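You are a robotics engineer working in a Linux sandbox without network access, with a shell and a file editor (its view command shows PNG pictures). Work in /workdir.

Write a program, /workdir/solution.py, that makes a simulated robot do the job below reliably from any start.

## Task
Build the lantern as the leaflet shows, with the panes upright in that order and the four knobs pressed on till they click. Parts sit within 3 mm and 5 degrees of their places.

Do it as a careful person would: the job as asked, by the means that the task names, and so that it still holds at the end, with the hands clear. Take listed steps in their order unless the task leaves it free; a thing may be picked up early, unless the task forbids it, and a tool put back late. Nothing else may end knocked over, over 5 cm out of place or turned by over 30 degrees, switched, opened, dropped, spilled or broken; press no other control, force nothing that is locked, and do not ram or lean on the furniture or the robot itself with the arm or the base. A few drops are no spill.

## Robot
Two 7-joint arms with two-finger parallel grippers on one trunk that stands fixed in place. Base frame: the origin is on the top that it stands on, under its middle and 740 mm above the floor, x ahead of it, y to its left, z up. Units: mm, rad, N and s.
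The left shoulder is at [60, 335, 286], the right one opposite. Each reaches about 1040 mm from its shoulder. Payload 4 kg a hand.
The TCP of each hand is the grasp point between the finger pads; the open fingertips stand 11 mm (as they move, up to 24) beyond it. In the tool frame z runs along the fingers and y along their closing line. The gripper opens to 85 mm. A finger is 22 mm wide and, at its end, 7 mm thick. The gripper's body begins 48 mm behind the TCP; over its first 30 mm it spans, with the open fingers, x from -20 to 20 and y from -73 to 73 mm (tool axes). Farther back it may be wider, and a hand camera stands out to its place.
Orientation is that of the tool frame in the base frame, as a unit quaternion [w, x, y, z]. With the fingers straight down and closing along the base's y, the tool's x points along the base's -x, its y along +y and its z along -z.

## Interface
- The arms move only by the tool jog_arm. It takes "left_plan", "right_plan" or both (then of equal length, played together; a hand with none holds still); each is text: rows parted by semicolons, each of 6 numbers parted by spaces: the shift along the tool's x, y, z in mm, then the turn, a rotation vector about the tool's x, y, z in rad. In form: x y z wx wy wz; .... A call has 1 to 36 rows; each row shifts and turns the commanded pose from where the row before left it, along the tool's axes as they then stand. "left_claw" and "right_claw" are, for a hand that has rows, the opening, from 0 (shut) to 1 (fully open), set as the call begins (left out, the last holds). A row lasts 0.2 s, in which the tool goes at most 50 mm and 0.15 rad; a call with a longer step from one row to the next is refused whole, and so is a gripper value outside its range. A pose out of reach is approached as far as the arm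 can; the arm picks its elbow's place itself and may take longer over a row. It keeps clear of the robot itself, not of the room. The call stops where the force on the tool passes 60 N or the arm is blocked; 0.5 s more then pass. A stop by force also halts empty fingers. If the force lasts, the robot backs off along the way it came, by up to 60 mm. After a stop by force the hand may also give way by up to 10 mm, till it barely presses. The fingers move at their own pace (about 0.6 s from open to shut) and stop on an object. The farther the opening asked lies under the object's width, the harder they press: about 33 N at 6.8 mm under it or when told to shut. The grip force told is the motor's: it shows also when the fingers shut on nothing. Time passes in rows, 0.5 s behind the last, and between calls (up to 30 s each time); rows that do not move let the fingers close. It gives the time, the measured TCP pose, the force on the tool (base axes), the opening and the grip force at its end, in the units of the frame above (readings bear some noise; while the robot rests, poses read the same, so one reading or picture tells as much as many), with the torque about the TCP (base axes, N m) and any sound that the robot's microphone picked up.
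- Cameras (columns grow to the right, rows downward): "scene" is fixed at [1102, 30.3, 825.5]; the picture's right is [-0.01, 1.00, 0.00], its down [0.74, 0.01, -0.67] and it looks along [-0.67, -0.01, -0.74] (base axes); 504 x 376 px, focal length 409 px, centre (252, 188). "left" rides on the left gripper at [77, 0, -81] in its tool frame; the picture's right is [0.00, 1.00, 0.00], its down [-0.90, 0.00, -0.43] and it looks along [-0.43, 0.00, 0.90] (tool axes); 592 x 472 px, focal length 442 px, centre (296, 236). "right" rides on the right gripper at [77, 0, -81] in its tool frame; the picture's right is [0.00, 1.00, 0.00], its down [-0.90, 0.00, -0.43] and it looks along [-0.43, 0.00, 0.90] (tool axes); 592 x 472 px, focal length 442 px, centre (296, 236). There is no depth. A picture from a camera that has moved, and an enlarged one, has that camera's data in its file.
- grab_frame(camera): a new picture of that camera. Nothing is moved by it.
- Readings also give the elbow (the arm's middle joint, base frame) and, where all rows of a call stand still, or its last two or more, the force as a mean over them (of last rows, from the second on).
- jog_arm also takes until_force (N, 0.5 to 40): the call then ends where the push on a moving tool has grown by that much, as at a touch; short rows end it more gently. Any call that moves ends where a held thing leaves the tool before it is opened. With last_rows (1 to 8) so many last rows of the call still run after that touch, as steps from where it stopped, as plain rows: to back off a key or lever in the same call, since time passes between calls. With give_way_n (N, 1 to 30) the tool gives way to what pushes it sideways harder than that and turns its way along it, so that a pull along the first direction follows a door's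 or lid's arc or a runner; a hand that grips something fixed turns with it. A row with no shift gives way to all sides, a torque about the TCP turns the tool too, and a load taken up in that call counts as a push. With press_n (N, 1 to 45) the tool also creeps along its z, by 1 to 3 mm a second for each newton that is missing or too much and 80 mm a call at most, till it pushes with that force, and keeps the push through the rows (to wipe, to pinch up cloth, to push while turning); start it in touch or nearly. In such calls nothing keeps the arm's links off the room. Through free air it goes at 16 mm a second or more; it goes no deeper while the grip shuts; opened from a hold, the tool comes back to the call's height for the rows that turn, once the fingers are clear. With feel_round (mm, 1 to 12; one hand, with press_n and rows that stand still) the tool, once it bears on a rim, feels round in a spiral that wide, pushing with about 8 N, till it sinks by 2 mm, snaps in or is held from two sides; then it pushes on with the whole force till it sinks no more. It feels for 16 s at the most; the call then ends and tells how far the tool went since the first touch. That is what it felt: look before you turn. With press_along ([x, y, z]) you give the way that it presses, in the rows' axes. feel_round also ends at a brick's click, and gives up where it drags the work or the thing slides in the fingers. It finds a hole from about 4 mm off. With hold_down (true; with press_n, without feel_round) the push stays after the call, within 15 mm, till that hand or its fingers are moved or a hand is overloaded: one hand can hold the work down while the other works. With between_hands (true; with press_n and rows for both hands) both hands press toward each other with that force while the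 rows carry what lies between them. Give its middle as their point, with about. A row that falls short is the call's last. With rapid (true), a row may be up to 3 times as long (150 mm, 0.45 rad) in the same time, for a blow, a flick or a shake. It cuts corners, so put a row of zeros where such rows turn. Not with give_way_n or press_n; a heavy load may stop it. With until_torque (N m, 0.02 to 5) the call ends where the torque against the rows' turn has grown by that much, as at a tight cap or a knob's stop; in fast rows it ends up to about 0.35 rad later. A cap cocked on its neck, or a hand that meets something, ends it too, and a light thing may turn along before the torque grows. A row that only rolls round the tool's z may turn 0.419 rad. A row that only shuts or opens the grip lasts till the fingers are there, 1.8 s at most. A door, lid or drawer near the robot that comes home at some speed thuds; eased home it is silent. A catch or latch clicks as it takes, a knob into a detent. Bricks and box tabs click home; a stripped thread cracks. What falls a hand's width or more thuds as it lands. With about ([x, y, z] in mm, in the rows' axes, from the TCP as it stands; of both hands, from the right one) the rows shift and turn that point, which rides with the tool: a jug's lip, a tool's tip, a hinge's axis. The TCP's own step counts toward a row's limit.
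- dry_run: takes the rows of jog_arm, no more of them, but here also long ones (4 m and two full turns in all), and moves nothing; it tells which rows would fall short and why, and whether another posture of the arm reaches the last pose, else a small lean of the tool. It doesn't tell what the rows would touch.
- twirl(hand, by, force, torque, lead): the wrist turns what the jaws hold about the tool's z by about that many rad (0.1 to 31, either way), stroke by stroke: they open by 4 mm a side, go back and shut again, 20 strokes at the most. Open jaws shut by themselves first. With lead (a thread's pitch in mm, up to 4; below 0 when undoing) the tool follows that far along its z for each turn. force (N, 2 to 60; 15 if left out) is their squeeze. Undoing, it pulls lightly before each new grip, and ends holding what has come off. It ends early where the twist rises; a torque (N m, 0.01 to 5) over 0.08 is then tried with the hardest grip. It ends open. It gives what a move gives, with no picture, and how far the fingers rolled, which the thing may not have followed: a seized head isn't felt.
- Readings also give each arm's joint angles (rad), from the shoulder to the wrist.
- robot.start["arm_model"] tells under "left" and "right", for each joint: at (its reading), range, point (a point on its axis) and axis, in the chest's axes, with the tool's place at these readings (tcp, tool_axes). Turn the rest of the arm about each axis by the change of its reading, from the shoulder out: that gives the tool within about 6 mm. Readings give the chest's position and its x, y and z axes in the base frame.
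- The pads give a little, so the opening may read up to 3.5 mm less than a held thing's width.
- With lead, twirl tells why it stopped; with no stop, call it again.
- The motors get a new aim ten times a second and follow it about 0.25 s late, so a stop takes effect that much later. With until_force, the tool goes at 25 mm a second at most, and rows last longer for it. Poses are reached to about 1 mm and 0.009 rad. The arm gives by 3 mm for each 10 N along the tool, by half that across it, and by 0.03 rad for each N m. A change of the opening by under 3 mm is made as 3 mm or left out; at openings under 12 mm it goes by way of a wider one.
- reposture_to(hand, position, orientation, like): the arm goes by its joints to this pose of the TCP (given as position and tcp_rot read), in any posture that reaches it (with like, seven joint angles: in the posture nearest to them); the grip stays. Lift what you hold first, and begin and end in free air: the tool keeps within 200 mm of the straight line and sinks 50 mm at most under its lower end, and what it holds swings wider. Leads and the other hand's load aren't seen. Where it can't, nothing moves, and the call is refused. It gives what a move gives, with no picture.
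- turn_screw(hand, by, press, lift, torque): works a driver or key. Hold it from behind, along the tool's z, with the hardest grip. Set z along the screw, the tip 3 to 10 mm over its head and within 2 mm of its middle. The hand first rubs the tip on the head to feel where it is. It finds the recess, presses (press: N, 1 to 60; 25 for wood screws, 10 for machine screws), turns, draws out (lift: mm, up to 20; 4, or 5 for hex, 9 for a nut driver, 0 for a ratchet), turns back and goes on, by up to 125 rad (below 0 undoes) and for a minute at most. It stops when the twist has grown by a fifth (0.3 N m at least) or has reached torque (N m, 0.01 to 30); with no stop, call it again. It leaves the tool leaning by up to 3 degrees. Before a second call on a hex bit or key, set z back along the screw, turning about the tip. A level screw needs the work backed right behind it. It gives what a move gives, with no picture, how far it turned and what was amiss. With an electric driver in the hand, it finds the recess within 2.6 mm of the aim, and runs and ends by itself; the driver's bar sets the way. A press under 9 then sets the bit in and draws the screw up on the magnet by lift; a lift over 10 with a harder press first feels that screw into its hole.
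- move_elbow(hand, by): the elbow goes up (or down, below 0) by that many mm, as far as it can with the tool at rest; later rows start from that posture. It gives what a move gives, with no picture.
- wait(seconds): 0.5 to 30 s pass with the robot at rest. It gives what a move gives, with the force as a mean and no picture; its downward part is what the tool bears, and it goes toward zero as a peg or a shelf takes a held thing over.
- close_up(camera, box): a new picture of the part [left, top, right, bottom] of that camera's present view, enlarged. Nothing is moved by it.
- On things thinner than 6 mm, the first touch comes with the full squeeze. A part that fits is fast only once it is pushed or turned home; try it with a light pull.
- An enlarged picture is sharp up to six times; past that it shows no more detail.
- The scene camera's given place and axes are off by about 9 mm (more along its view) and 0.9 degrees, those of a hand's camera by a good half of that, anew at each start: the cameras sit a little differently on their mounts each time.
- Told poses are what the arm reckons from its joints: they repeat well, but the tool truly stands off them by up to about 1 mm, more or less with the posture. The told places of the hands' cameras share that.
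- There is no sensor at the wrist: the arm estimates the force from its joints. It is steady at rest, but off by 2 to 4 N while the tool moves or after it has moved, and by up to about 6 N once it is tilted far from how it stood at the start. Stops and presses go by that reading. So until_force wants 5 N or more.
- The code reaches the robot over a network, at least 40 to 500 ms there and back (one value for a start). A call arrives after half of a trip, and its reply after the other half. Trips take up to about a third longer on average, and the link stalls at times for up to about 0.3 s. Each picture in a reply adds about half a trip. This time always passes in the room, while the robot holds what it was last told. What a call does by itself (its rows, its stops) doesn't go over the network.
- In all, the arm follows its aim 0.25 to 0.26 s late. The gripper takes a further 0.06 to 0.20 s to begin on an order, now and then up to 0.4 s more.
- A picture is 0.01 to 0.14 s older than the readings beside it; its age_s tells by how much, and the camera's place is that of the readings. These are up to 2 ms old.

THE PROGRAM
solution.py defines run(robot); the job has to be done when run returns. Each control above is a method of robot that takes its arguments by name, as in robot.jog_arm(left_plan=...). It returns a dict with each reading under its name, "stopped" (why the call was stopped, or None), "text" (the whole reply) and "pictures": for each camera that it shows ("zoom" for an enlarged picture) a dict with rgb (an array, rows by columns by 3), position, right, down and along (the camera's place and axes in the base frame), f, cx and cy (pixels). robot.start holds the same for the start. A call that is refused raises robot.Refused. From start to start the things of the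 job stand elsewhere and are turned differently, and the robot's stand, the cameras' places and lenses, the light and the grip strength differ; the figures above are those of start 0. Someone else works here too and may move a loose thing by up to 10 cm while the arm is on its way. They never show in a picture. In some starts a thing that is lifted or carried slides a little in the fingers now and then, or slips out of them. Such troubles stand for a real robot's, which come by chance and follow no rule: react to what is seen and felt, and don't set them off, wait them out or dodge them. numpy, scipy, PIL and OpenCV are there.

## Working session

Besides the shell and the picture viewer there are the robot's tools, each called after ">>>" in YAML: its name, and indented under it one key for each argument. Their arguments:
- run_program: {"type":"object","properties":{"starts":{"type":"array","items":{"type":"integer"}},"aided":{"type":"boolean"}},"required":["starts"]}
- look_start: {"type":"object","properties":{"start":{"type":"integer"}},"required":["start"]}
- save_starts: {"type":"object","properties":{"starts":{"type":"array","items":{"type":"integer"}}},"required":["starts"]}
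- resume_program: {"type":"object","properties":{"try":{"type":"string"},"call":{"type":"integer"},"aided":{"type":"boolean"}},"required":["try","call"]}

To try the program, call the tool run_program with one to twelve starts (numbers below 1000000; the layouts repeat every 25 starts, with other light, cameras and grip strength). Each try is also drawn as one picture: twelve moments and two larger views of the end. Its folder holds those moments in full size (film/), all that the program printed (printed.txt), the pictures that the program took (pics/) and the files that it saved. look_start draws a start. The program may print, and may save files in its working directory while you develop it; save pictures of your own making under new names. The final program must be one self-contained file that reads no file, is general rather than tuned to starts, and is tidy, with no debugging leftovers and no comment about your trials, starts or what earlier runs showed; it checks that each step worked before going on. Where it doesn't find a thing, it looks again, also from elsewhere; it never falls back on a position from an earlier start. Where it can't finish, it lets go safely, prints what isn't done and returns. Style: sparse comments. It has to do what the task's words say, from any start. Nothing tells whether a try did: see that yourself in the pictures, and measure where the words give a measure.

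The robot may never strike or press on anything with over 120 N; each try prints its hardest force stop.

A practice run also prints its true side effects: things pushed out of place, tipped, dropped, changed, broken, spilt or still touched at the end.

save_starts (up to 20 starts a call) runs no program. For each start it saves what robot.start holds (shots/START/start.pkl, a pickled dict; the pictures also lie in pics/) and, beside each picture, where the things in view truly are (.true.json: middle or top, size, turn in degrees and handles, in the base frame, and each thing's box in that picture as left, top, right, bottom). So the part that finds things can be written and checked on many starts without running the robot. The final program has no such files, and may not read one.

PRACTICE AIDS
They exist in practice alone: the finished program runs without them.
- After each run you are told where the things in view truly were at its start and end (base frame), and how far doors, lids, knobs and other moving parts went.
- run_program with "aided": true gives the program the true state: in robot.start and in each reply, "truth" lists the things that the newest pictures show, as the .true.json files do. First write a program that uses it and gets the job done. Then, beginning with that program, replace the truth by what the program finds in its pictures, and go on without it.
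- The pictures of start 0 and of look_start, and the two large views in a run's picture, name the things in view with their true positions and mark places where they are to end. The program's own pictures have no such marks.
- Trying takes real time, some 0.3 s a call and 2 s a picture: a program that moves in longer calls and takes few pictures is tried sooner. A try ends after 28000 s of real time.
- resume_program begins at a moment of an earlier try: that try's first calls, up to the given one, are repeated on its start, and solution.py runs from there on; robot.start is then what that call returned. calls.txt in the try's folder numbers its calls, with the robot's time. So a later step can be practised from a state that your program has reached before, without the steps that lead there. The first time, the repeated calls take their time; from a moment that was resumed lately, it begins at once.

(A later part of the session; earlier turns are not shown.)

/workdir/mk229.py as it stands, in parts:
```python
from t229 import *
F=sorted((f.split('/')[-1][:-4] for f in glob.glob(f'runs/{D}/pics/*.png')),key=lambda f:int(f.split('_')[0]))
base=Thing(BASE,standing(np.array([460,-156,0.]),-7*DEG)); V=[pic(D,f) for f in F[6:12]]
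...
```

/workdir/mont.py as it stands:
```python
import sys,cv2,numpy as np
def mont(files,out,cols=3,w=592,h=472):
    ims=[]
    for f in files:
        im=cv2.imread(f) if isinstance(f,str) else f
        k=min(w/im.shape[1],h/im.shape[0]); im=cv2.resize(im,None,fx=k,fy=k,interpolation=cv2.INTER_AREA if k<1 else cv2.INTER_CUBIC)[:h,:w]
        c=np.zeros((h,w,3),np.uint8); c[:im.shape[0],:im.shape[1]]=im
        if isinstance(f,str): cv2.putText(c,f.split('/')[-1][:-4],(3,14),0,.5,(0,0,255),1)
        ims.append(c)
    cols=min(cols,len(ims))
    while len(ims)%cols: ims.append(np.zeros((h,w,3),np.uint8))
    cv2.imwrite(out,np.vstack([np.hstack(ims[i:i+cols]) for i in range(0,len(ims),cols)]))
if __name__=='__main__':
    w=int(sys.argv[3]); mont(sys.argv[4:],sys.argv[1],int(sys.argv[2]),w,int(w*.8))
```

>>> run_program:
  starts: [242,243,244,245,246,247,248,249,300,301,302,303]

```text
start 242: the program ran to its end; ended at 934 s after 555 calls; force stops 0; side effects: none; picture: runs/050_start242/film.png
truly, at the start (base frame, mm): lantern base middle [522.0, -218.0, 10.0], turned 9.0 degrees; battery tealight middle [351.0, -260.0, 34.0], turned -51.0 degrees; lantern post middle [172.0, -135.0, 69.0], turned 0.0 degrees; lantern post middle [224.0, -135.0, 69.0], turned 0.0 degrees; lantern post middle [276.0, -135.0, 69.0], turned 0.0 degrees; lantern post middle [328.0, -135.0, 69.0], turned 0.0 degrees; blossom pane middle [660.0, -192.0, 59.0], turned 7.0 degrees; sun pane middle [673.0, -307.0, 59.0], turned 7.0 degrees; leaf pane middle [654.0, -134.0, 59.0], turned 7.0 degrees; snowflake pane middle [667.0, -249.0, 59.0], turned 7.0 degrees; lantern frame middle [867.0, -287.0, 13.0], turned 172.0 degrees; lantern knob middle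 [176.0, -294.0, 27.0], turned 178.0 degrees; lantern leaflet middle [477.0, 53.0, 133.0], turned 0.0 degrees; lantern pane board middle [738.0, -211.0, 13.0], turned 7.0 degrees
truly, at the end (base frame, mm): lantern base middle [522.0, -218.0, 10.0], turned 8.0 degrees; lantern post middle [558.0, -171.0, 73.0], turned -172.0 degrees; lantern post middle [474.0, -183.0, 73.0], turned -82.0 degrees; lantern post middle [569.0, -254.0, 73.0], turned 98.0 degrees; lantern post middle [486.0, -266.0, 73.0], turned 8.0 degrees; blossom pane middle [528.0, -260.0, 70.0], turned 8.0 degrees; sun pane middle [563.0, -212.0, 70.0], turned 98.0 degrees; leaf pane middle [516.0, -177.0, 70.0], turned 8.0 degrees; snowflake pane middle [480.0, -224.0, 70.0], turned 98.0 degrees; lantern frame middle [522.0, -219.0, 125.0], turned -172.0 degrees; lantern knob middle [558.0, -171.0, 141.0], turned 161.0 degrees; lantern knob middle [474.0, -183.0, 141.0], turned -153.0 degrees; lantern knob middle [569.0, -254.0, 141.0], turned 143.0 degrees; lantern knob middle [486.0, -266.0, 141.0], turned -134.0 degrees
The lantern is built.

start 243: the program ran to its end; ended at 819 s after 528 calls; force stops 0; side effects: none; picture: runs/050_start243/film.png
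truly, at the start (base frame, mm): lantern base middle [529.0, -217.0, 10.0], turned -16.0 degrees; battery tealight middle [347.0, -304.0, 34.0], turned -14.0 degrees; lantern post middle [172.0, -135.0, 69.0], turned 0.0 degrees; lantern post middle [224.0, -135.0, 69.0], turned 0.0 degrees; lantern post middle [276.0, -135.0, 69.0], turned 0.0 degrees; lantern post middle [328.0, -135.0, 69.0], turned 0.0 degrees; blossom pane middle [681.0, -169.0, 59.0], turned -5.0 degrees; sun pane middle [672.0, -285.0, 59.0], turned -5.0 degrees; leaf pane middle [686.0, -111.0, 59.0], turned -5.0 degrees; snowflake pane middle [677.0, -227.0, 59.0], turned -5.0 degrees; lantern frame middle [822.0, -285.0, 14.0], turned 33.0 degrees; lantern knob middle [242.0, -198.0, 27.0], turned 43.0 degrees; lantern knob middle [231.0, -308.0, 27.0], turned -103.0 degrees; lantern leaflet middle [480.0, 45.0, 133.0], turned 2.0 degrees; lantern post board middle [250.0, -210.0, 8.0], turned 0.0 degrees
truly, at the end (base frame, mm): lantern base middle [529.0, -216.0, 10.0], turned -16.0 degrees; lantern post middle [581.0, -188.0, 73.0], turned 164.0 degrees; lantern post middle [500.0, -165.0, 73.0], turned -106.0 degrees; lantern post middle [558.0, -268.0, 73.0], turned 74.0 degrees; lantern post middle [477.0, -245.0, 73.0], turned -16.0 degrees; blossom pane middle [517.0, -257.0, 70.0], turned -16.0 degrees; sun pane middle [569.0, -228.0, 70.0], turned 74.0 degrees; leaf pane middle [540.0, -176.0, 70.0], turned -16.0 degrees; snowflake pane middle [488.0, -205.0, 70.0], turned 74.0 degrees; lantern frame middle [529.0, -216.0, 125.0], turned -16.0 degrees; lantern knob middle [477.0, -245.0, 141.0], turned 18.0 degrees; lantern knob middle [581.0, -188.0, 141.0], turned 23.0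 degrees; lantern knob middle [500.0, -165.0, 141.0], turned -85.0 degrees; lantern knob middle [557.0, -268.0, 141.0], turned 135.0 degrees
The lantern is built.

start 244: the program ran to its end; ended at 1120 s after 618 calls; force stops 0; side effects: none; picture: runs/050_start244/film.png
truly, at the start (base frame, mm): lantern base middle [533.0, -196.0, 10.0], turned -34.0 degrees; battery tealight middle [428.0, -215.0, 24.0], turned 7.0 degrees; lantern post middle [222.0, -135.0, 69.0], turned 0.0 degrees; lantern post middle [274.0, -135.0, 69.0], turned 0.0 degrees; lantern post middle [326.0, -135.0, 69.0], turned 0.0 degrees; lantern post middle [378.0, -135.0, 69.0], turned 0.0 degrees; blossom pane middle [751.0, -171.0, 59.0], turned 1.0 degrees; sun pane middle [753.0, -287.0, 59.0], turned 1.0 degrees; leaf pane middle [750.0, -114.0, 59.0], turned 1.0 degrees; snowflake pane middle [752.0, -229.0, 59.0], turned 1.0 degrees; lantern frame middle [895.0, -180.0, 14.0], turned -128.0 degrees; lantern knob middle [255.0, -264.0, 27.0], turned 121.0 degrees; lantern knob middle [291.0, -316.0, 27.0], turned 20.0 degrees; lantern knob middle [210.0, -178.0, 27.0], turned -132.0 degrees; lantern leaflet middle [546.0, 50.0, 133.0], turned -1.0 degrees; lantern post board middle [300.0, -210.0, 8.0], turned 0.0 degrees
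truly, at the end (base frame, mm): lantern base middle [533.0, -196.0, 10.0], turned -35.0 degrees; lantern post middle [591.0, -185.0, 73.0], turned 145.0 degrees; lantern post middle [474.0, -207.0, 73.0], turned -34.0 degrees; lantern post middle [543.0, -254.0, 73.0], turned 56.0 degrees; blossom pane middle [498.0, -172.0, 70.0], turned 56.0 degrees; sun pane middle [509.0, -230.0, 70.0], turned -34.0 degrees; leaf pane middle [567.0, -219.0, 70.0], turned 56.0 degrees; snowflake pane middle [557.0, -161.0, 70.0], turned -35.0 degrees; lantern frame middle [532.0, -196.0, 125.0], turned -125.0 degrees; lantern knob middle [591.0, -185.0, 141.0], turned 118.0 degrees; lantern knob middle [543.0, -254.0, 141.0], turned 24.0 degrees; lantern knob middle [522.0, -137.0, 141.0], turned -130.0 degrees; lantern knob middle [474.0, -207.0, 141.0], turned -167.0 degrees
The lantern is built.

start 245: the program ran to its end; ended at 977 s after 627 calls; force stops 0; side effects: none; picture: runs/050_start245/film.png
truly, at the start (base frame, mm): lantern base middle [472.0, -206.0, 10.0], turned -4.0 degrees; battery tealight middle [380.0, -205.0, 24.0], turned 136.0 degrees; lantern post middle [177.0, -128.0, 69.0], turned -3.0 degrees; lantern post middle [229.0, -131.0, 69.0], turned -3.0 degrees; lantern post middle [281.0, -134.0, 69.0], turned -3.0 degrees; lantern post middle [333.0, -137.0, 69.0], turned -3.0 degrees; blossom pane middle [683.0, -164.0, 59.0], turned -5.0 degrees; sun pane middle [673.0, -280.0, 59.0], turned -5.0 degrees; leaf pane middle [689.0, -106.0, 59.0], turned -5.0 degrees; snowflake pane middle [678.0, -222.0, 59.0], turned -5.0 degrees; lantern frame middle [801.0, -190.0, 14.0], turned 9.0 degrees; lantern knob middle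 [165.0, -40.0, 11.0], turned -154.0 degrees; lantern knob middle [96.0, -216.0, 11.0], turned -39.0 degrees; lantern knob middle [270.0, -261.0, 27.0], turned -155.0 degrees; lantern knob middle [253.0, -213.0, 27.0], turned 169.0 degrees; lantern leaflet middle [477.0, 50.0, 133.0], turned 0.0 degrees
truly, at the end (base frame, mm): lantern base middle [473.0, -205.0, 10.0], turned -3.0 degrees; lantern post middle [518.0, -166.0, 73.0], turned 177.0 degrees; lantern post middle [434.0, -161.0, 73.0], turned -93.0 degrees; lantern post middle [512.0, -250.0, 73.0], turned 87.0 degrees; lantern post middle [429.0, -245.0, 73.0], turned -3.0 degrees; blossom pane middle [471.0, -248.0, 70.0], turned -3.0 degrees; sun pane middle [515.0, -208.0, 70.0], turned 87.0 degrees; leaf pane middle [476.0, -163.0, 70.0], turned -3.0 degrees; snowflake pane middle [431.0, -203.0, 70.0], turned 87.0 degrees; lantern frame middle [473.0, -206.0, 125.0], turned -3.0 degrees; lantern knob middle [434.0, -161.0, 141.0], turned 163.0 degrees; lantern knob middle [429.0, -245.0, 141.0], turned 162.0 degrees; lantern knob middle [512.0, -250.0, 141.0], turned -158.0 degrees; lantern knob middle [518.0, -166.0, 141.0], turned 157.0 degrees
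The lantern is built.

start 246: the program ran to its end; ended at 937 s after 623 calls; force stops 0; side effects: none; picture: runs/050_start246/film.png
truly, at the start (base frame, mm): lantern base middle [407.0, 101.0, 10.0], turned 39.0 degrees; battery tealight middle [317.0, -101.0, 34.0], turned -109.0 degrees; lantern post middle [146.0, -115.0, 69.0], turned 45.0 degrees; lantern post middle [183.0, -79.0, 69.0], turned 45.0 degrees; lantern post middle [220.0, -42.0, 69.0], turned 45.0 degrees; lantern post middle [257.0, -5.0, 69.0], turned 45.0 degrees; blossom pane middle [542.0, 208.0, 59.0], turned 37.0 degrees; sun pane middle [612.0, 115.0, 59.0], turned 37.0 degrees; leaf pane middle [508.0, 254.0, 59.0], turned 37.0 degrees; snowflake pane middle [577.0, 161.0, 59.0], turned 37.0 degrees; lantern frame middle [754.0, 238.0, 14.0], turned 112.0 degrees; lantern knob middle [260.0, -127.0, 27.0], turned 26.0 degrees; lantern knob middle [278.0, -275.0, 11.0], turned 164.0 degrees; lantern knob middle [278.0, -183.0, 27.0], turned 3.0 degrees; lantern knob middle [325.0, -250.0, 11.0], turned -165.0 degrees; lantern leaflet middle [221.0, 215.0, 133.0], turned 40.0 degrees
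truly, at the end (base frame, mm): lantern base middle [408.0, 101.0, 10.0], turned 40.0 degrees; lantern post middle [413.0, 160.0, 73.0], turned -141.0 degrees; lantern post middle [349.0, 106.0, 73.0], turned -49.0 degrees; lantern post middle [467.0, 96.0, 73.0], turned 130.0 degrees; lantern post middle [403.0, 42.0, 73.0], turned 40.0 degrees; blossom pane middle [434.0, 69.0, 70.0], turned 40.0 degrees; sun pane middle [440.0, 128.0, 70.0], turned 130.0 degrees; leaf pane middle [381.0, 134.0, 70.0], turned 40.0 degrees; snowflake pane middle [376.0, 74.0, 70.0], turned 130.0 degrees; lantern frame middle [408.0, 101.0, 125.0], turned 40.0 degrees; lantern knob middle [403.0, 42.0, 141.0], turned 33.0 degrees; lantern knob middle [467.0, 96.0, 141.0], turned -155.0 degrees; lantern knob middle [413.0, 160.0, 141.0], turned 167.0 degrees; lantern knob middle [349.0, 106.0, 141.0], turned -98.0 degrees
The lantern is built.

start 247: the program ran to its end; ended at 1164 s after 583 calls; force stops 0; side effects: none; picture: runs/050_start247/film.png
truly, at the start (base frame, mm): lantern base middle [534.0, -175.0, 10.0], turned -12.0 degrees; battery tealight middle [395.0, -179.0, 18.0], turned 92.0 degrees; lantern post middle [175.0, -117.0, 69.0], turned -1.0 degrees; lantern post middle [227.0, -118.0, 69.0], turned -1.0 degrees; lantern post middle [279.0, -119.0, 69.0], turned -1.0 degrees; lantern post middle [331.0, -119.0, 69.0], turned -1.0 degrees; blossom pane middle [706.0, -174.0, 59.0], turned -1.0 degrees; sun pane middle [705.0, -290.0, 59.0], turned -1.0 degrees; leaf pane middle [707.0, -116.0, 59.0], turned -1.0 degrees; snowflake pane middle [706.0, -232.0, 59.0], turned -1.0 degrees; lantern frame middle [841.0, -151.0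, 14.0], turned 1.0 degrees; lantern knob middle [148.0, -162.0, 27.0], turned -149.0 degrees; lantern knob middle [198.0, -193.0, 27.0], turned 170.0 degrees; lantern knob middle [236.0, -349.0, 11.0], turned -60.0 degrees; lantern knob middle [59.0, -239.0, 9.0], turned -102.0 degrees; lantern leaflet middle [500.0, 50.0, 133.0], turned 0.0 degrees
truly, at the end (base frame, mm): lantern base middle [535.0, -175.0, 10.0], turned -13.0 degrees; lantern post middle [585.0, -143.0, 73.0], turned 167.0 degrees; lantern post middle [503.0, -124.0, 73.0], turned -103.0 degrees; lantern post middle [567.0, -225.0, 73.0], turned 77.0 degrees; lantern post middle [485.0, -207.0, 73.0], turned -13.0 degrees; blossom pane middle [526.0, -215.0, 70.0], turned -12.0 degrees; sun pane middle [576.0, -184.0, 70.0], turned 78.0 degrees; leaf pane middle [544.0, -133.0, 70.0], turned -13.0 degrees; snowflake pane middle [494.0, -165.0, 70.0], turned 78.0 degrees; lantern frame middle [535.0, -175.0, 125.0], turned -12.0 degrees; lantern knob middle [585.0, -143.0, 141.0], turned -175.0 degrees; lantern knob middle [485.0, -207.0, 141.0], turned 140.0 degrees; lantern knob middle [502.0, -124.0, 141.0], turned -13.0 degrees; lantern knob middle [567.0, -225.0, 141.0], turned -46.0 degrees
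The lantern is built.

start 248: the program ran to its end; ended at 1086 s after 643 calls; force stops 0; side effects: none; picture: runs/050_start248/film.png
truly, at the start (base frame, mm): lantern base middle [420.0, -32.0, 10.0], turned 43.0 degrees; battery tealight middle [317.0, -154.0, 34.0], turned -103.0 degrees; lantern post middle [142.0, -171.0, 69.0], turned 44.0 degrees; lantern post middle [179.0, -134.0, 69.0], turned 44.0 degrees; lantern post middle [216.0, -98.0, 69.0], turned 44.0 degrees; lantern post middle [253.0, -62.0, 69.0], turned 44.0 degrees; blossom pane middle [539.0, 137.0, 59.0], turned 38.0 degrees; sun pane middle [611.0, 46.0, 59.0], turned 38.0 degrees; leaf pane middle [503.0, 182.0, 59.0], turned 38.0 degrees; snowflake pane middle [575.0, 91.0, 59.0], turned 38.0 degrees; lantern frame middle [732.0, 169.0, 14.0], turned -108.0 degrees; lantern knob middle [152.0, -337.0, 9.0], turned -41.0 degrees; lantern knob middle [284.0, -280.0, 27.0], turned -1.0 degrees; lantern knob middle [344.0, -301.0, 11.0], turned 14.0 degrees; lantern knob middle [102.0, -162.0, 27.0], turned 120.0 degrees; lantern leaflet middle [249.0, 162.0, 133.0], turned 45.0 degrees
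truly, at the end (base frame, mm): lantern base middle [420.0, -33.0, 10.0], turned 44.0 degrees; lantern post middle [479.0, -34.0, 73.0], turned 134.0 degrees; lantern post middle [361.0, -32.0, 73.0], turned -46.0 degrees; lantern post middle [419.0, -92.0, 73.0], turned 44.0 degrees; lantern post middle [421.0, 27.0, 73.0], turned -136.0 degrees; blossom pane middle [391.0, -2.0, 70.0], turned 44.0 degrees; sun pane middle [390.0, -62.0, 70.0], turned -46.0 degrees; leaf pane middle [449.0, -63.0, 70.0], turned -136.0 degrees; snowflake pane middle [450.0, -4.0, 70.0], turned -45.0 degrees; lantern frame middle [420.0, -33.0, 125.0], turned -136.0 degrees; lantern knob middle [421.0, 27.0, 141.0], turned -129.0 degrees; lantern knob middle [419.0, -92.0, 141.0], turned 19.0 degrees; lantern knob middle [479.0, -34.0, 141.0], turned 46.0 degrees; lantern knob middle [360.0, -32.0, 141.0], turned 101.0 degrees
The lantern is built.

start 249: the program ran to its end; ended at 996 s after 563 calls; force stops 0; side effects: none; picture: runs/050_start249/film.png
truly, at the start (base frame, mm): lantern base middle [485.0, -166.0, 10.0], turned 7.0 degrees; battery tealight middle [343.0, -306.0, 34.0], turned 13.0 degrees; lantern post middle [172.0, -135.0, 69.0], turned 0.0 degrees; lantern post middle [224.0, -135.0, 69.0], turned 0.0 degrees; lantern post middle [276.0, -135.0, 69.0], turned 0.0 degrees; lantern post middle [328.0, -135.0, 69.0], turned 0.0 degrees; blossom pane middle [701.0, -185.0, 59.0], turned 8.0 degrees; sun pane middle [717.0, -300.0, 59.0], turned 8.0 degrees; leaf pane middle [692.0, -128.0, 59.0], turned 8.0 degrees; snowflake pane middle [709.0, -242.0, 59.0], turned 8.0 degrees; lantern frame middle [866.0, -177.0, 14.0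], turned -73.0 degrees; lantern knob middle [81.0, -204.0, 11.0], turned -31.0 degrees; lantern leaflet middle [500.0, 50.0, 133.0], turned 0.0 degrees; lantern post board middle [250.0, -210.0, 8.0], turned 0.0 degrees; lantern pane board middle [779.0, -202.0, 13.0], turned 8.0 degrees
truly, at the end (base frame, mm): lantern base middle [486.0, -166.0, 10.0], turned 7.0 degrees; lantern post middle [522.0, -120.0, 73.0], turned -173.0 degrees; lantern post middle [439.0, -129.0, 73.0], turned -83.0 degrees; lantern post middle [532.0, -203.0, 73.0], turned 97.0 degrees; lantern post middle [449.0, -213.0, 73.0], turned 7.0 degrees; blossom pane middle [480.0, -125.0, 70.0], turned 7.0 degrees; sun pane middle [444.0, -171.0, 70.0], turned 97.0 degrees; leaf pane middle [491.0, -208.0, 70.0], turned 7.0 degrees; snowflake pane middle [527.0, -161.0, 70.0], turned 97.0 degrees; lantern frame middle [486.0, -167.0, 125.0], turned -83.0 degrees; lantern knob middle [439.0, -129.0, 141.0], turned 111.0 degrees; lantern knob middle [522.0, -120.0, 141.0], turned 24.0 degrees; lantern knob middle [532.0, -203.0, 141.0], turned 89.0 degrees; lantern knob middle [449.0, -213.0, 141.0], turned 20.0 degrees
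The lantern is built.

start 300: the program ran to its end; ended at 911 s after 580 calls; force stops 0; side effects: none; picture: runs/050_start300/film.png
truly, at the start (base frame, mm): lantern base middle [420.0, 23.0, 10.0], turned 78.0 degrees; battery tealight middle [311.0, -202.0, 34.0], turned 131.0 degrees; lantern post middle [146.0, -186.0, 69.0], turned 45.0 degrees; lantern post middle [183.0, -149.0, 69.0], turned 45.0 degrees; lantern post middle [220.0, -112.0, 69.0], turned 45.0 degrees; lantern post middle [257.0, -76.0, 69.0], turned 45.0 degrees; blossom pane middle [537.0, 165.0, 59.0], turned 37.0 degrees; sun pane middle [607.0, 72.0, 59.0], turned 37.0 degrees; leaf pane middle [502.0, 211.0, 59.0], turned 37.0 degrees; snowflake pane middle [572.0, 119.0, 59.0], turned 37.0 degrees; lantern frame middle [730.0, 216.0, 14.0], turned 124.0 degrees; lantern knob middle [321.0, -307.0, 11.0], turned -20.0 degrees; lantern knob middle [237.0, -189.0, 27.0], turned -164.0 degrees; lantern knob middle [280.0, -349.0, 9.0], turned 47.0 degrees; lantern leaflet middle [248.0, 177.0, 133.0], turned 45.0 degrees; lantern pane board middle [614.0, 188.0, 13.0], turned 37.0 degrees
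truly, at the end (base frame, mm): lantern base middle [420.0, 23.0, 10.0], turned 78.0 degrees; lantern post middle [388.0, 74.0, 73.0], turned -102.0 degrees; lantern post middle [470.0, 55.0, 73.0], turned 167.0 degrees; lantern post middle [370.0, -8.0, 73.0], turned -13.0 degrees; lantern post middle [452.0, -27.0, 73.0], turned 77.0 degrees; blossom pane middle [379.0, 33.0, 70.0], turned 77.0 degrees; sun pane middle [411.0, -18.0, 70.0], turned -13.0 degrees; leaf pane middle [461.0, 14.0, 70.0], turned 78.0 degrees; snowflake pane middle [429.0, 64.0, 70.0], turned 167.0 degrees; lantern frame middle [421.0, 24.0, 125.0], turned 77.0 degrees; lantern knob middle [452.0, -27.0, 141.0], turned 57.0 degrees; lantern knob middle [470.0, 55.0, 141.0], turned -154.0 degrees; lantern knob middle [388.0, 74.0, 141.0], turned 159.0 degrees; lantern knob middle [370.0, -8.0, 141.0], turned 133.0 degrees
The lantern is built.

start 301: the program ran to its end; ended at 1027 s after 581 calls; force stops 0; side effects: none; picture: runs/050_start301/film.png
truly, at the start (base frame, mm): lantern base middle [458.0, -179.0, 10.0], turned 12.0 degrees; battery tealight middle [313.0, -233.0, 34.0], turned 106.0 degrees; lantern post middle [172.0, -135.0, 69.0], turned 0.0 degrees; lantern post middle [224.0, -135.0, 69.0], turned 0.0 degrees; lantern post middle [276.0, -135.0, 69.0], turned 0.0 degrees; lantern post middle [328.0, -135.0, 69.0], turned 0.0 degrees; blossom pane middle [701.0, -181.0, 59.0], turned -5.0 degrees; sun pane middle [691.0, -297.0, 59.0], turned -5.0 degrees; leaf pane middle [707.0, -124.0, 59.0], turned -5.0 degrees; snowflake pane middle [696.0, -239.0, 59.0], turned -5.0 degrees; lantern frame middle [851.0, -214.0, 14.0],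 turned 81.0 degrees; lantern knob middle [213.0, -354.0, 11.0], turned -135.0 degrees; lantern knob middle [141.0, -252.0, 27.0], turned -143.0 degrees; lantern knob middle [259.0, -266.0, 27.0], turned -160.0 degrees; lantern leaflet middle [467.0, 53.0, 133.0], turned -3.0 degrees; lantern post board middle [250.0, -210.0, 8.0], turned 0.0 degrees
truly, at the end (base frame, mm): lantern base middle [459.0, -179.0, 10.0], turned 12.0 degrees; lantern post middle [409.0, -147.0, 73.0], turned -78.0 degrees; lantern post middle [491.0, -129.0, 73.0], turned -167.0 degrees; lantern post middle [509.0, -211.0, 73.0], turned 103.0 degrees; lantern post middle [427.0, -229.0, 73.0], turned 12.0 degrees; blossom pane middle [468.0, -220.0, 70.0], turned 12.0 degrees; sun pane middle [500.0, -170.0, 70.0], turned 103.0 degrees; leaf pane middle [449.0, -138.0, 70.0], turned 13.0 degrees; snowflake pane middle [418.0, -188.0, 70.0], turned 103.0 degrees; lantern frame middle [459.0, -179.0, 125.0], turned 103.0 degrees; lantern knob middle [509.0, -211.0, 141.0], turned -33.0 degrees; lantern knob middle [427.0, -229.0, 141.0], turned -62.0 degrees; lantern knob middle [409.0, -147.0, 141.0], turned -151.0 degrees; lantern knob middle [491.0, -129.0, 141.0], turned -173.0 degrees
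The lantern is built.

start 302: the program ran to its end; ended at 1051 s after 640 calls; force stops 0; side effects: none; picture: runs/050_start302/film.png
truly, at the start (base frame, mm): lantern base middle [485.0, -158.0, 10.0], turned 27.0 degrees; battery tealight middle [343.0, -237.0, 34.0], turned -92.0 degrees; lantern post middle [172.0, -135.0, 69.0], turned 0.0 degrees; lantern post middle [224.0, -135.0, 69.0], turned 0.0 degrees; lantern post middle [276.0, -135.0, 69.0], turned 0.0 degrees; lantern post middle [328.0, -135.0, 69.0], turned 0.0 degrees; blossom pane middle [666.0, -180.0, 59.0], turned 3.0 degrees; sun pane middle [672.0, -296.0, 59.0], turned 3.0 degrees; leaf pane middle [664.0, -122.0, 59.0], turned 3.0 degrees; snowflake pane middle [669.0, -238.0, 59.0], turned 3.0 degrees; lantern frame middle [854.0, -296.0, 13.0], turned 74.0 degrees; lantern knob middle [136.0, -340.0, 9.0], turned 130.0 degrees; lantern knob middle [180.0, -199.0, 27.0], turned -159.0 degrees; lantern knob middle [224.0, -358.0, 11.0], turned 165.0 degrees; lantern leaflet middle [533.0, 41.0, 133.0], turned 0.0 degrees; lantern post board middle [250.0, -210.0, 8.0], turned 0.0 degrees
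truly, at the end (base frame, mm): lantern base middle [486.0, -159.0, 10.0], turned 25.0 degrees; lantern post middle [506.0, -103.0, 73.0], turned -156.0 degrees; lantern post middle [542.0, -179.0, 73.0], turned 115.0 degrees; lantern post middle [430.0, -139.0, 73.0], turned -65.0 degrees; lantern post middle [466.0, -215.0, 73.0], turned 25.0 degrees; blossom pane middle [468.0, -121.0, 70.0], turned 25.0 degrees; sun pane middle [448.0, -177.0, 70.0], turned -65.0 degrees; leaf pane middle [504.0, -197.0, 70.0], turned 25.0 degrees; snowflake pane middle [524.0, -141.0, 70.0], turned -65.0 degrees; lantern frame middle [487.0, -159.0, 125.0], turned 115.0 degrees; lantern knob middle [506.0, -103.0, 141.0], turned -24.0 degrees; lantern knob middle [466.0, -215.0, 141.0], turned -161.0 degrees; lantern knob middle [430.0, -139.0, 141.0], turned -180.0 degrees; lantern knob middle [542.0, -179.0, 141.0], turned -129.0 degrees
The lantern is built.

start 303: the program ran to its end; ended at 986 s after 590 calls; force stops 0; side effects: none; picture: runs/050_start303/film.png
truly, at the start (base frame, mm): lantern base middle [391.0, 67.0, 10.0], turned 25.0 degrees; battery tealight middle [313.0, -43.0, 34.0], turned -25.0 degrees; lantern post middle [146.0, -115.0, 69.0], turned 45.0 degrees; lantern post middle [183.0, -79.0, 69.0], turned 45.0 degrees; lantern post middle [220.0, -42.0, 69.0], turned 45.0 degrees; lantern post middle [257.0, -5.0, 69.0], turned 45.0 degrees; blossom pane middle [562.0, 213.0, 59.0], turned 54.0 degrees; sun pane middle [656.0, 144.0, 59.0], turned 54.0 degrees; leaf pane middle [516.0, 247.0, 59.0], turned 54.0 degrees; snowflake pane middle [609.0, 179.0, 59.0], turned 54.0 degrees; lantern frame middle [741.0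, 243.0, 14.0], turned 35.0 degrees; lantern knob middle [221.0, -210.0, 27.0], turned -47.0 degrees; lantern knob middle [253.0, -102.0, 27.0], turned 28.0 degrees; lantern knob middle [105.0, -215.0, 9.0], turned -60.0 degrees; lantern knob middle [346.0, -190.0, 27.0], turned -56.0 degrees; lantern leaflet middle [299.0, 303.0, 133.0], turned 48.0 degrees
truly, at the end (base frame, mm): lantern base middle [392.0, 66.0, 10.0], turned 25.0 degrees; lantern post middle [412.0, 122.0, 73.0], turned -155.0 degrees; lantern post middle [336.0, 87.0, 73.0], turned -65.0 degrees; lantern post middle [447.0, 46.0, 73.0], turned 115.0 degrees; lantern post middle [371.0, 11.0, 73.0], turned 25.0 degrees; blossom pane middle [410.0, 28.0, 70.0], turned 25.0 degrees; sun pane middle [430.0, 84.0, 70.0], turned 115.0 degrees; leaf pane middle [374.0, 104.0, 70.0], turned 25.0 degrees; snowflake pane middle [353.0, 49.0, 70.0], turned 115.0 degrees; lantern frame middle [392.0, 67.0, 125.0], turned -65.0 degrees; lantern knob middle [371.0, 11.0, 141.0], turned -39.0 degrees; lantern knob middle [336.0, 87.0, 141.0], turned 35.0 degrees; lantern knob middle [413.0, 122.0, 141.0], turned 51.0 degrees; lantern knob middle [447.0, 46.0, 141.0], turned -34.0 degrees; lantern leaflet middle [299.0, 303.0, 133.0], turned 48.0 degrees
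The lantern is built.
```

```bash
cd /workdir; cat > chk50.py <<'E'
import numpy as np
D={242:((522,-218,8),[(558,-171,-172),(474,-183,-82),(569,-254,98),(486,-266,8)],[(528,-260,8),(563,-212,98),(516,-177,8),(480,-224,98)],(522,-219,-172),[(558,-171),(474,-183),(569,-254),(486,-266)]),
243:((529,-216,-16),[(581,-188,164),(500,-165,-106),(558,-268,74),(477,-245,-16)],[(517,-257,-16),(569,-228,74),(540,-176,-16),(488,-205,74)],(529,-216,-16),[(477,-245),(581,-188),(500,-165),(557,-268)]),
244:((533,-196,-35),[(591,-185,145),(474,-207,-34),(543,-254,56)],[(498,-172,56),(509,-230,-34),(567,-219,56),(557,-161,-35)],(532,-196,-125),[(591,-185),(543,-254),(522,-137),(474,-207)]),
245:((473,-205,-3),[(518,-166,177),(434,-161,-93),(512,-250,87),(429,-245,-3)],[(471,-248,-3),(515,-208,87),(476,-163,-3),(431,-203,87)],(473,-206,-3),[(434,-161),(429,-245),(512,-250),(518,-166)]),
246:((408,101,40),[(413,160,-141),(349,106,-49),(467,96,130),(403,42,40)],[(434,69,40),(440,128,130),(381,134,40),(376,74,130)],(408,101,40),[(403,42),(467,96),(413,160),(349,106)]),
247:((535,-175,-13),[(585,-143,167),(503,-124,-103),(567,-225,77),(485,-207,-13)],[(526,-215,-12),(576,-184,78),(544,-133,-13),(494,-165,78)],(535,-175,-12),[(585,-143),(485,-207),(502,-124),(567,-225)]),
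248:((420,-33,44),[(479,-34,134),(361,-32,-46),(419,-92,44),(421,27,-136)],[(391,-2,44),(390,-62,-46),(449,-63,-136),(450,-4,-45)],(420,-33,-136),[(421,27),(419,-92),(479,-34),(360,-32)]),
249:((486,-166,7),[(522,-120,-173),(439,-129,-83),(532,-203,97),(449,-213,7)],[(480,-125,7),(444,-171,97),(491,-208,7),(527,-161,97)],(486,-167,-83),[(439,-129),(522,-120),(532,-203),(449,-213)]),
300:((420,23,78),[(388,74,-102),(470,55,167),(370,-8,-13),(452,-27,77)],[(379,33,77),(411,-18,-13),(461,14,78),(429,64,167)],(421,24,77),[(452,-27),(470,55),(388,74),(370,-8)]),
301:((459,-179,12),[(409,-147,-78),(491,-129,-167),(509,-211,103),(427,-229,12)],[(468,-220,12),(500,-170,103),(449,-138,13),(418,-188,103)],(459,-179,103),[(509,-211),(427,-229),(409,-147),(491,-129)]),
302:((486,-159,25),[(506,-103,-156),(542,-179,115),(430,-139,-65),(466,-215,25)],[(468,-121,25),(448,-177,-65),(504,-197,25),(524,-141,-65)],(487,-159,115),[(506,-103),(466,-215),(430,-139),(542,-179)]),
303:((392,66,25),[(412,122,-155),(336,87,-65),(447,46,115),(371,11,25)],[(410,28,25),(430,84,115),(374,104,25),(353,49,115)],(392,67,-65),[(371,11),(336,87),(413,122),(447,46)])}
for s,(b,posts,panes,fr,knobs) in D.items():
    L=lambda p:(complex(p[0]-b[0],p[1]-b[1]))*np.exp(-1j*np.radians(b[2])); Q=1j**np.arange(4)
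    w=lambda a,m:abs((a+m/2)%m-m/2); off=[abs(L(fr))]; ang=[w(fr[2]-b[2],90)]
    for p in posts: d=abs(L(p)-Q*(-42-42j)); off.append(d.min()); ang.append(w(p[2]-b[2]-90*d.argmin(),360))
    for p in knobs: off.append(abs(L(p)-Q*(-42-42j)).min())
    ks=[]
    for p in panes: d=abs(L(p)-Q*-42j); off.append(d.min()); ks.append(d.argmin()); ang.append(w(p[2]-b[2]-90*d.argmin(),180))
    print(s,'worst %.1f mm %.0f deg'%(max(off),max(ang)),'order ok' if (np.diff(ks)%4==1).all() else 'ORDER WRONG')
E
python3 chk50.py; python3 - <<'E'
import glob,cv2,json,numpy as np
from mont import mont
ims=[]
for d in sorted(glob.glob('runs/050_*')):
    F=sorted(glob.glob(d+'/pics/*zoom.png'),key=lambda f:int(f.split('/')[-1].split('_')[0]))
    for f in F[-2:]:
        im=cv2.imread(f); cv2.putText(im,d[-3:],(3,40),0,1.4,(255,0,255),3); ims.append(im)
mont(ims,'v/a.png',6,260,208)
E
cat runs/050_start244/calls.txt | sed -n 1,5p; cat runs/050_start244/pics/$(ls runs/050_start244/pics | grep json | sed -n 50p)
```

```text
242 worst 1.0 mm 0 deg order ok
243 worst 1.0 mm 0 deg order ok
244 worst 1.2 mm 1 deg order ok
245 worst 1.1 mm 0 deg order ok
246 worst 1.0 mm 1 deg order ok
247 worst 1.6 mm 1 deg order ok
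248 worst 0.8 mm 1 deg order ok
249 worst 1.1 mm 0 deg order ok
300 worst 1.4 mm 1 deg order ok
301 worst 1.3 mm 1 deg order ok
302 worst 1.0 mm 1 deg order ok
303 worst 1.2 mm 0 deg order ok
1 0.2 s dry_run
2 2.7 s jog_arm
3 3.9 s jog_arm
4 4.2 s dry_run
5 6.7 s jog_arm
{"position": [1187.7, -626.1, 700.5], "right": [0.6115, 0.7912, 0.0], "down": [0.4848, -0.3747, -0.7903], "along": [-0.6253, 0.4833, -0.6127], "f": 1877.5, "cx": 329.1, "cy": 179.7, "age_s": 0.097}
```

View /workdir/v/a.png

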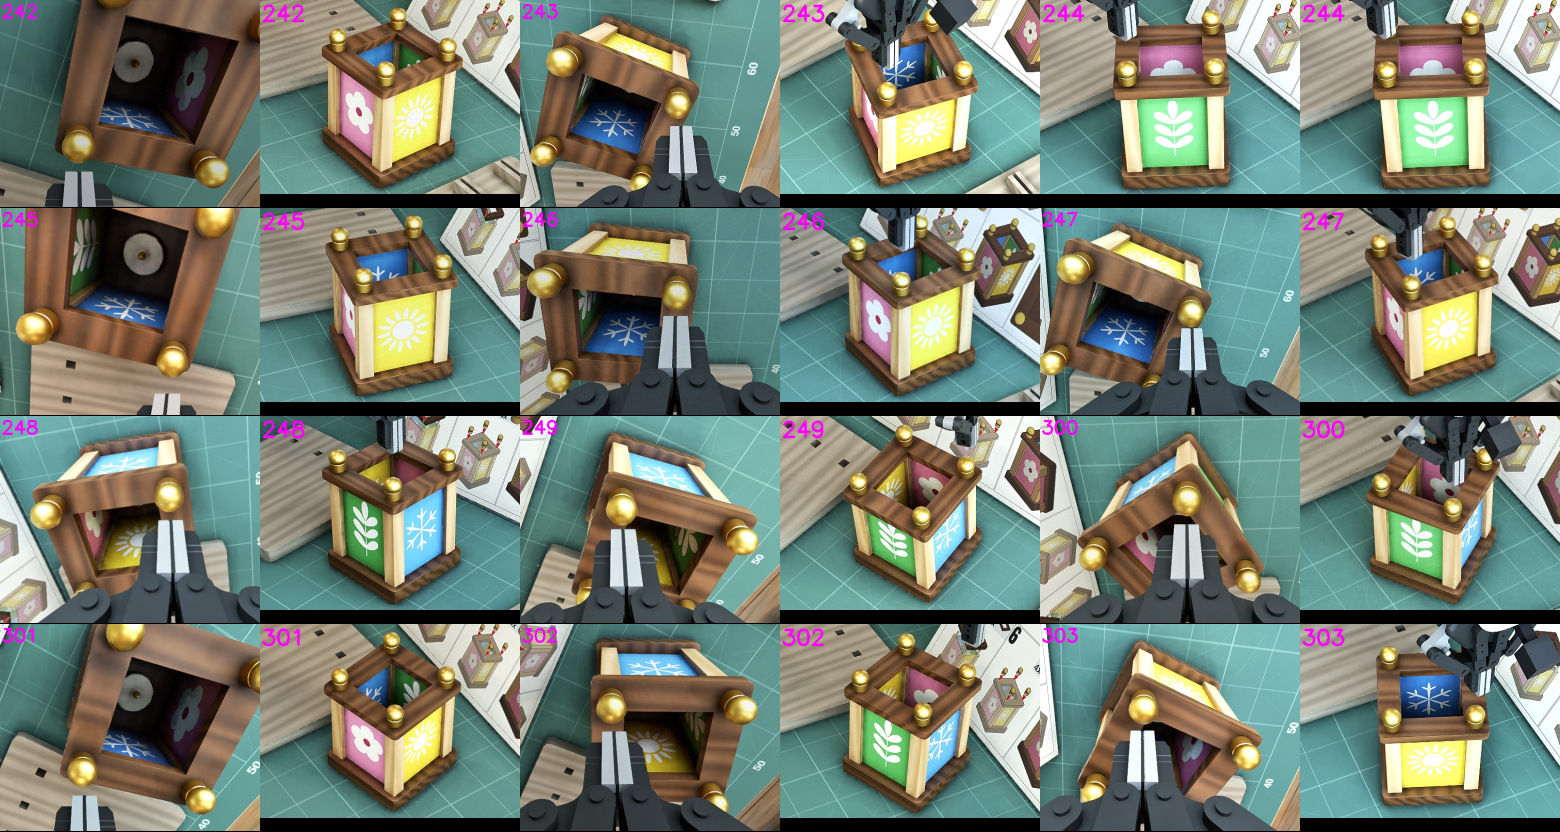

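```bash
cd /workdir; python3 - <<'E'
import glob,cv2,json,numpy as np,io,contextlib
from mont import mont
with contextlib.redirect_stdout(io.StringIO()): from chk50 import D
ims=[]
for d in sorted(glob.glob('runs/050_*')):
    b=np.array([*D[int(d[-3:])][0][:2],33.])
    F=sorted(glob.glob(d+'/pics/*.png'),key=lambda f:int(f.split('/')[-1].split('_')[0])); best=None
    for f in F[int(len(F)*.52):]:
        j=json.load(open(f[:-3]+'json')); r=b-j['position']; z=r@j['along']
        u,v=j['f']*(r@j['right'])/z+j['cx'],j['f']*(r@j['down'])/z+j['cy']; im=cv2.imread(f); h=int(j['f']*85/z)
        if z>0 and 20<u<im.shape[1]-20 and 20<v<im.shape[0]-20 and z<450:
            patch=im[int(v)-h//7:int(v)+h//7,int(u)-h//7:int(u)+h//7].astype(float)
            s=np.hypot(*r[:2])/-r[2]+(0 if patch.size and np.median(patch.min(2))>60 else 1)
            if best is None or s<best[0]: best=(s,f,cv2.getRectSubPix(im,(2*h,2*h),(u,v)))
    im=cv2.resize(best[2],(320,320)); cv2.putText(im,d[-3:]+' '+best[1].split('/')[-1][:-4],(3,24),0,.7,(255,0,255),2); ims.append(im)
mont(ims,'v/a.png',6,250,250)
E
cmp solution.py final17.py && cmp solution.py runs/050_start303/solution.py && echo same
```

```text
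same
```

View /workdir/v/a.png

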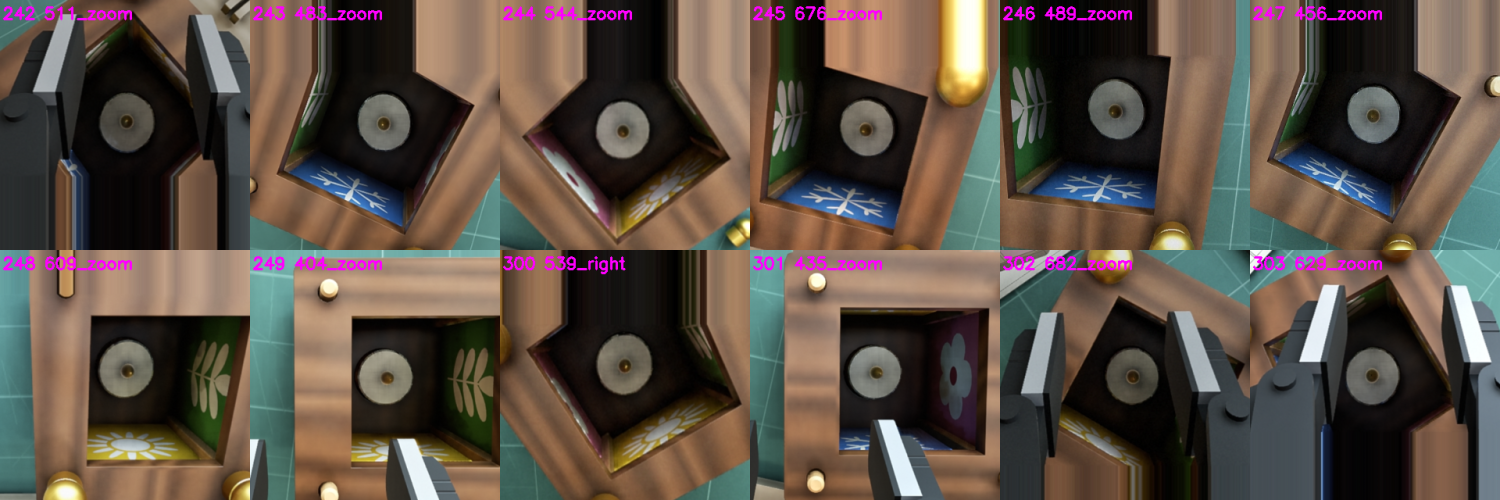

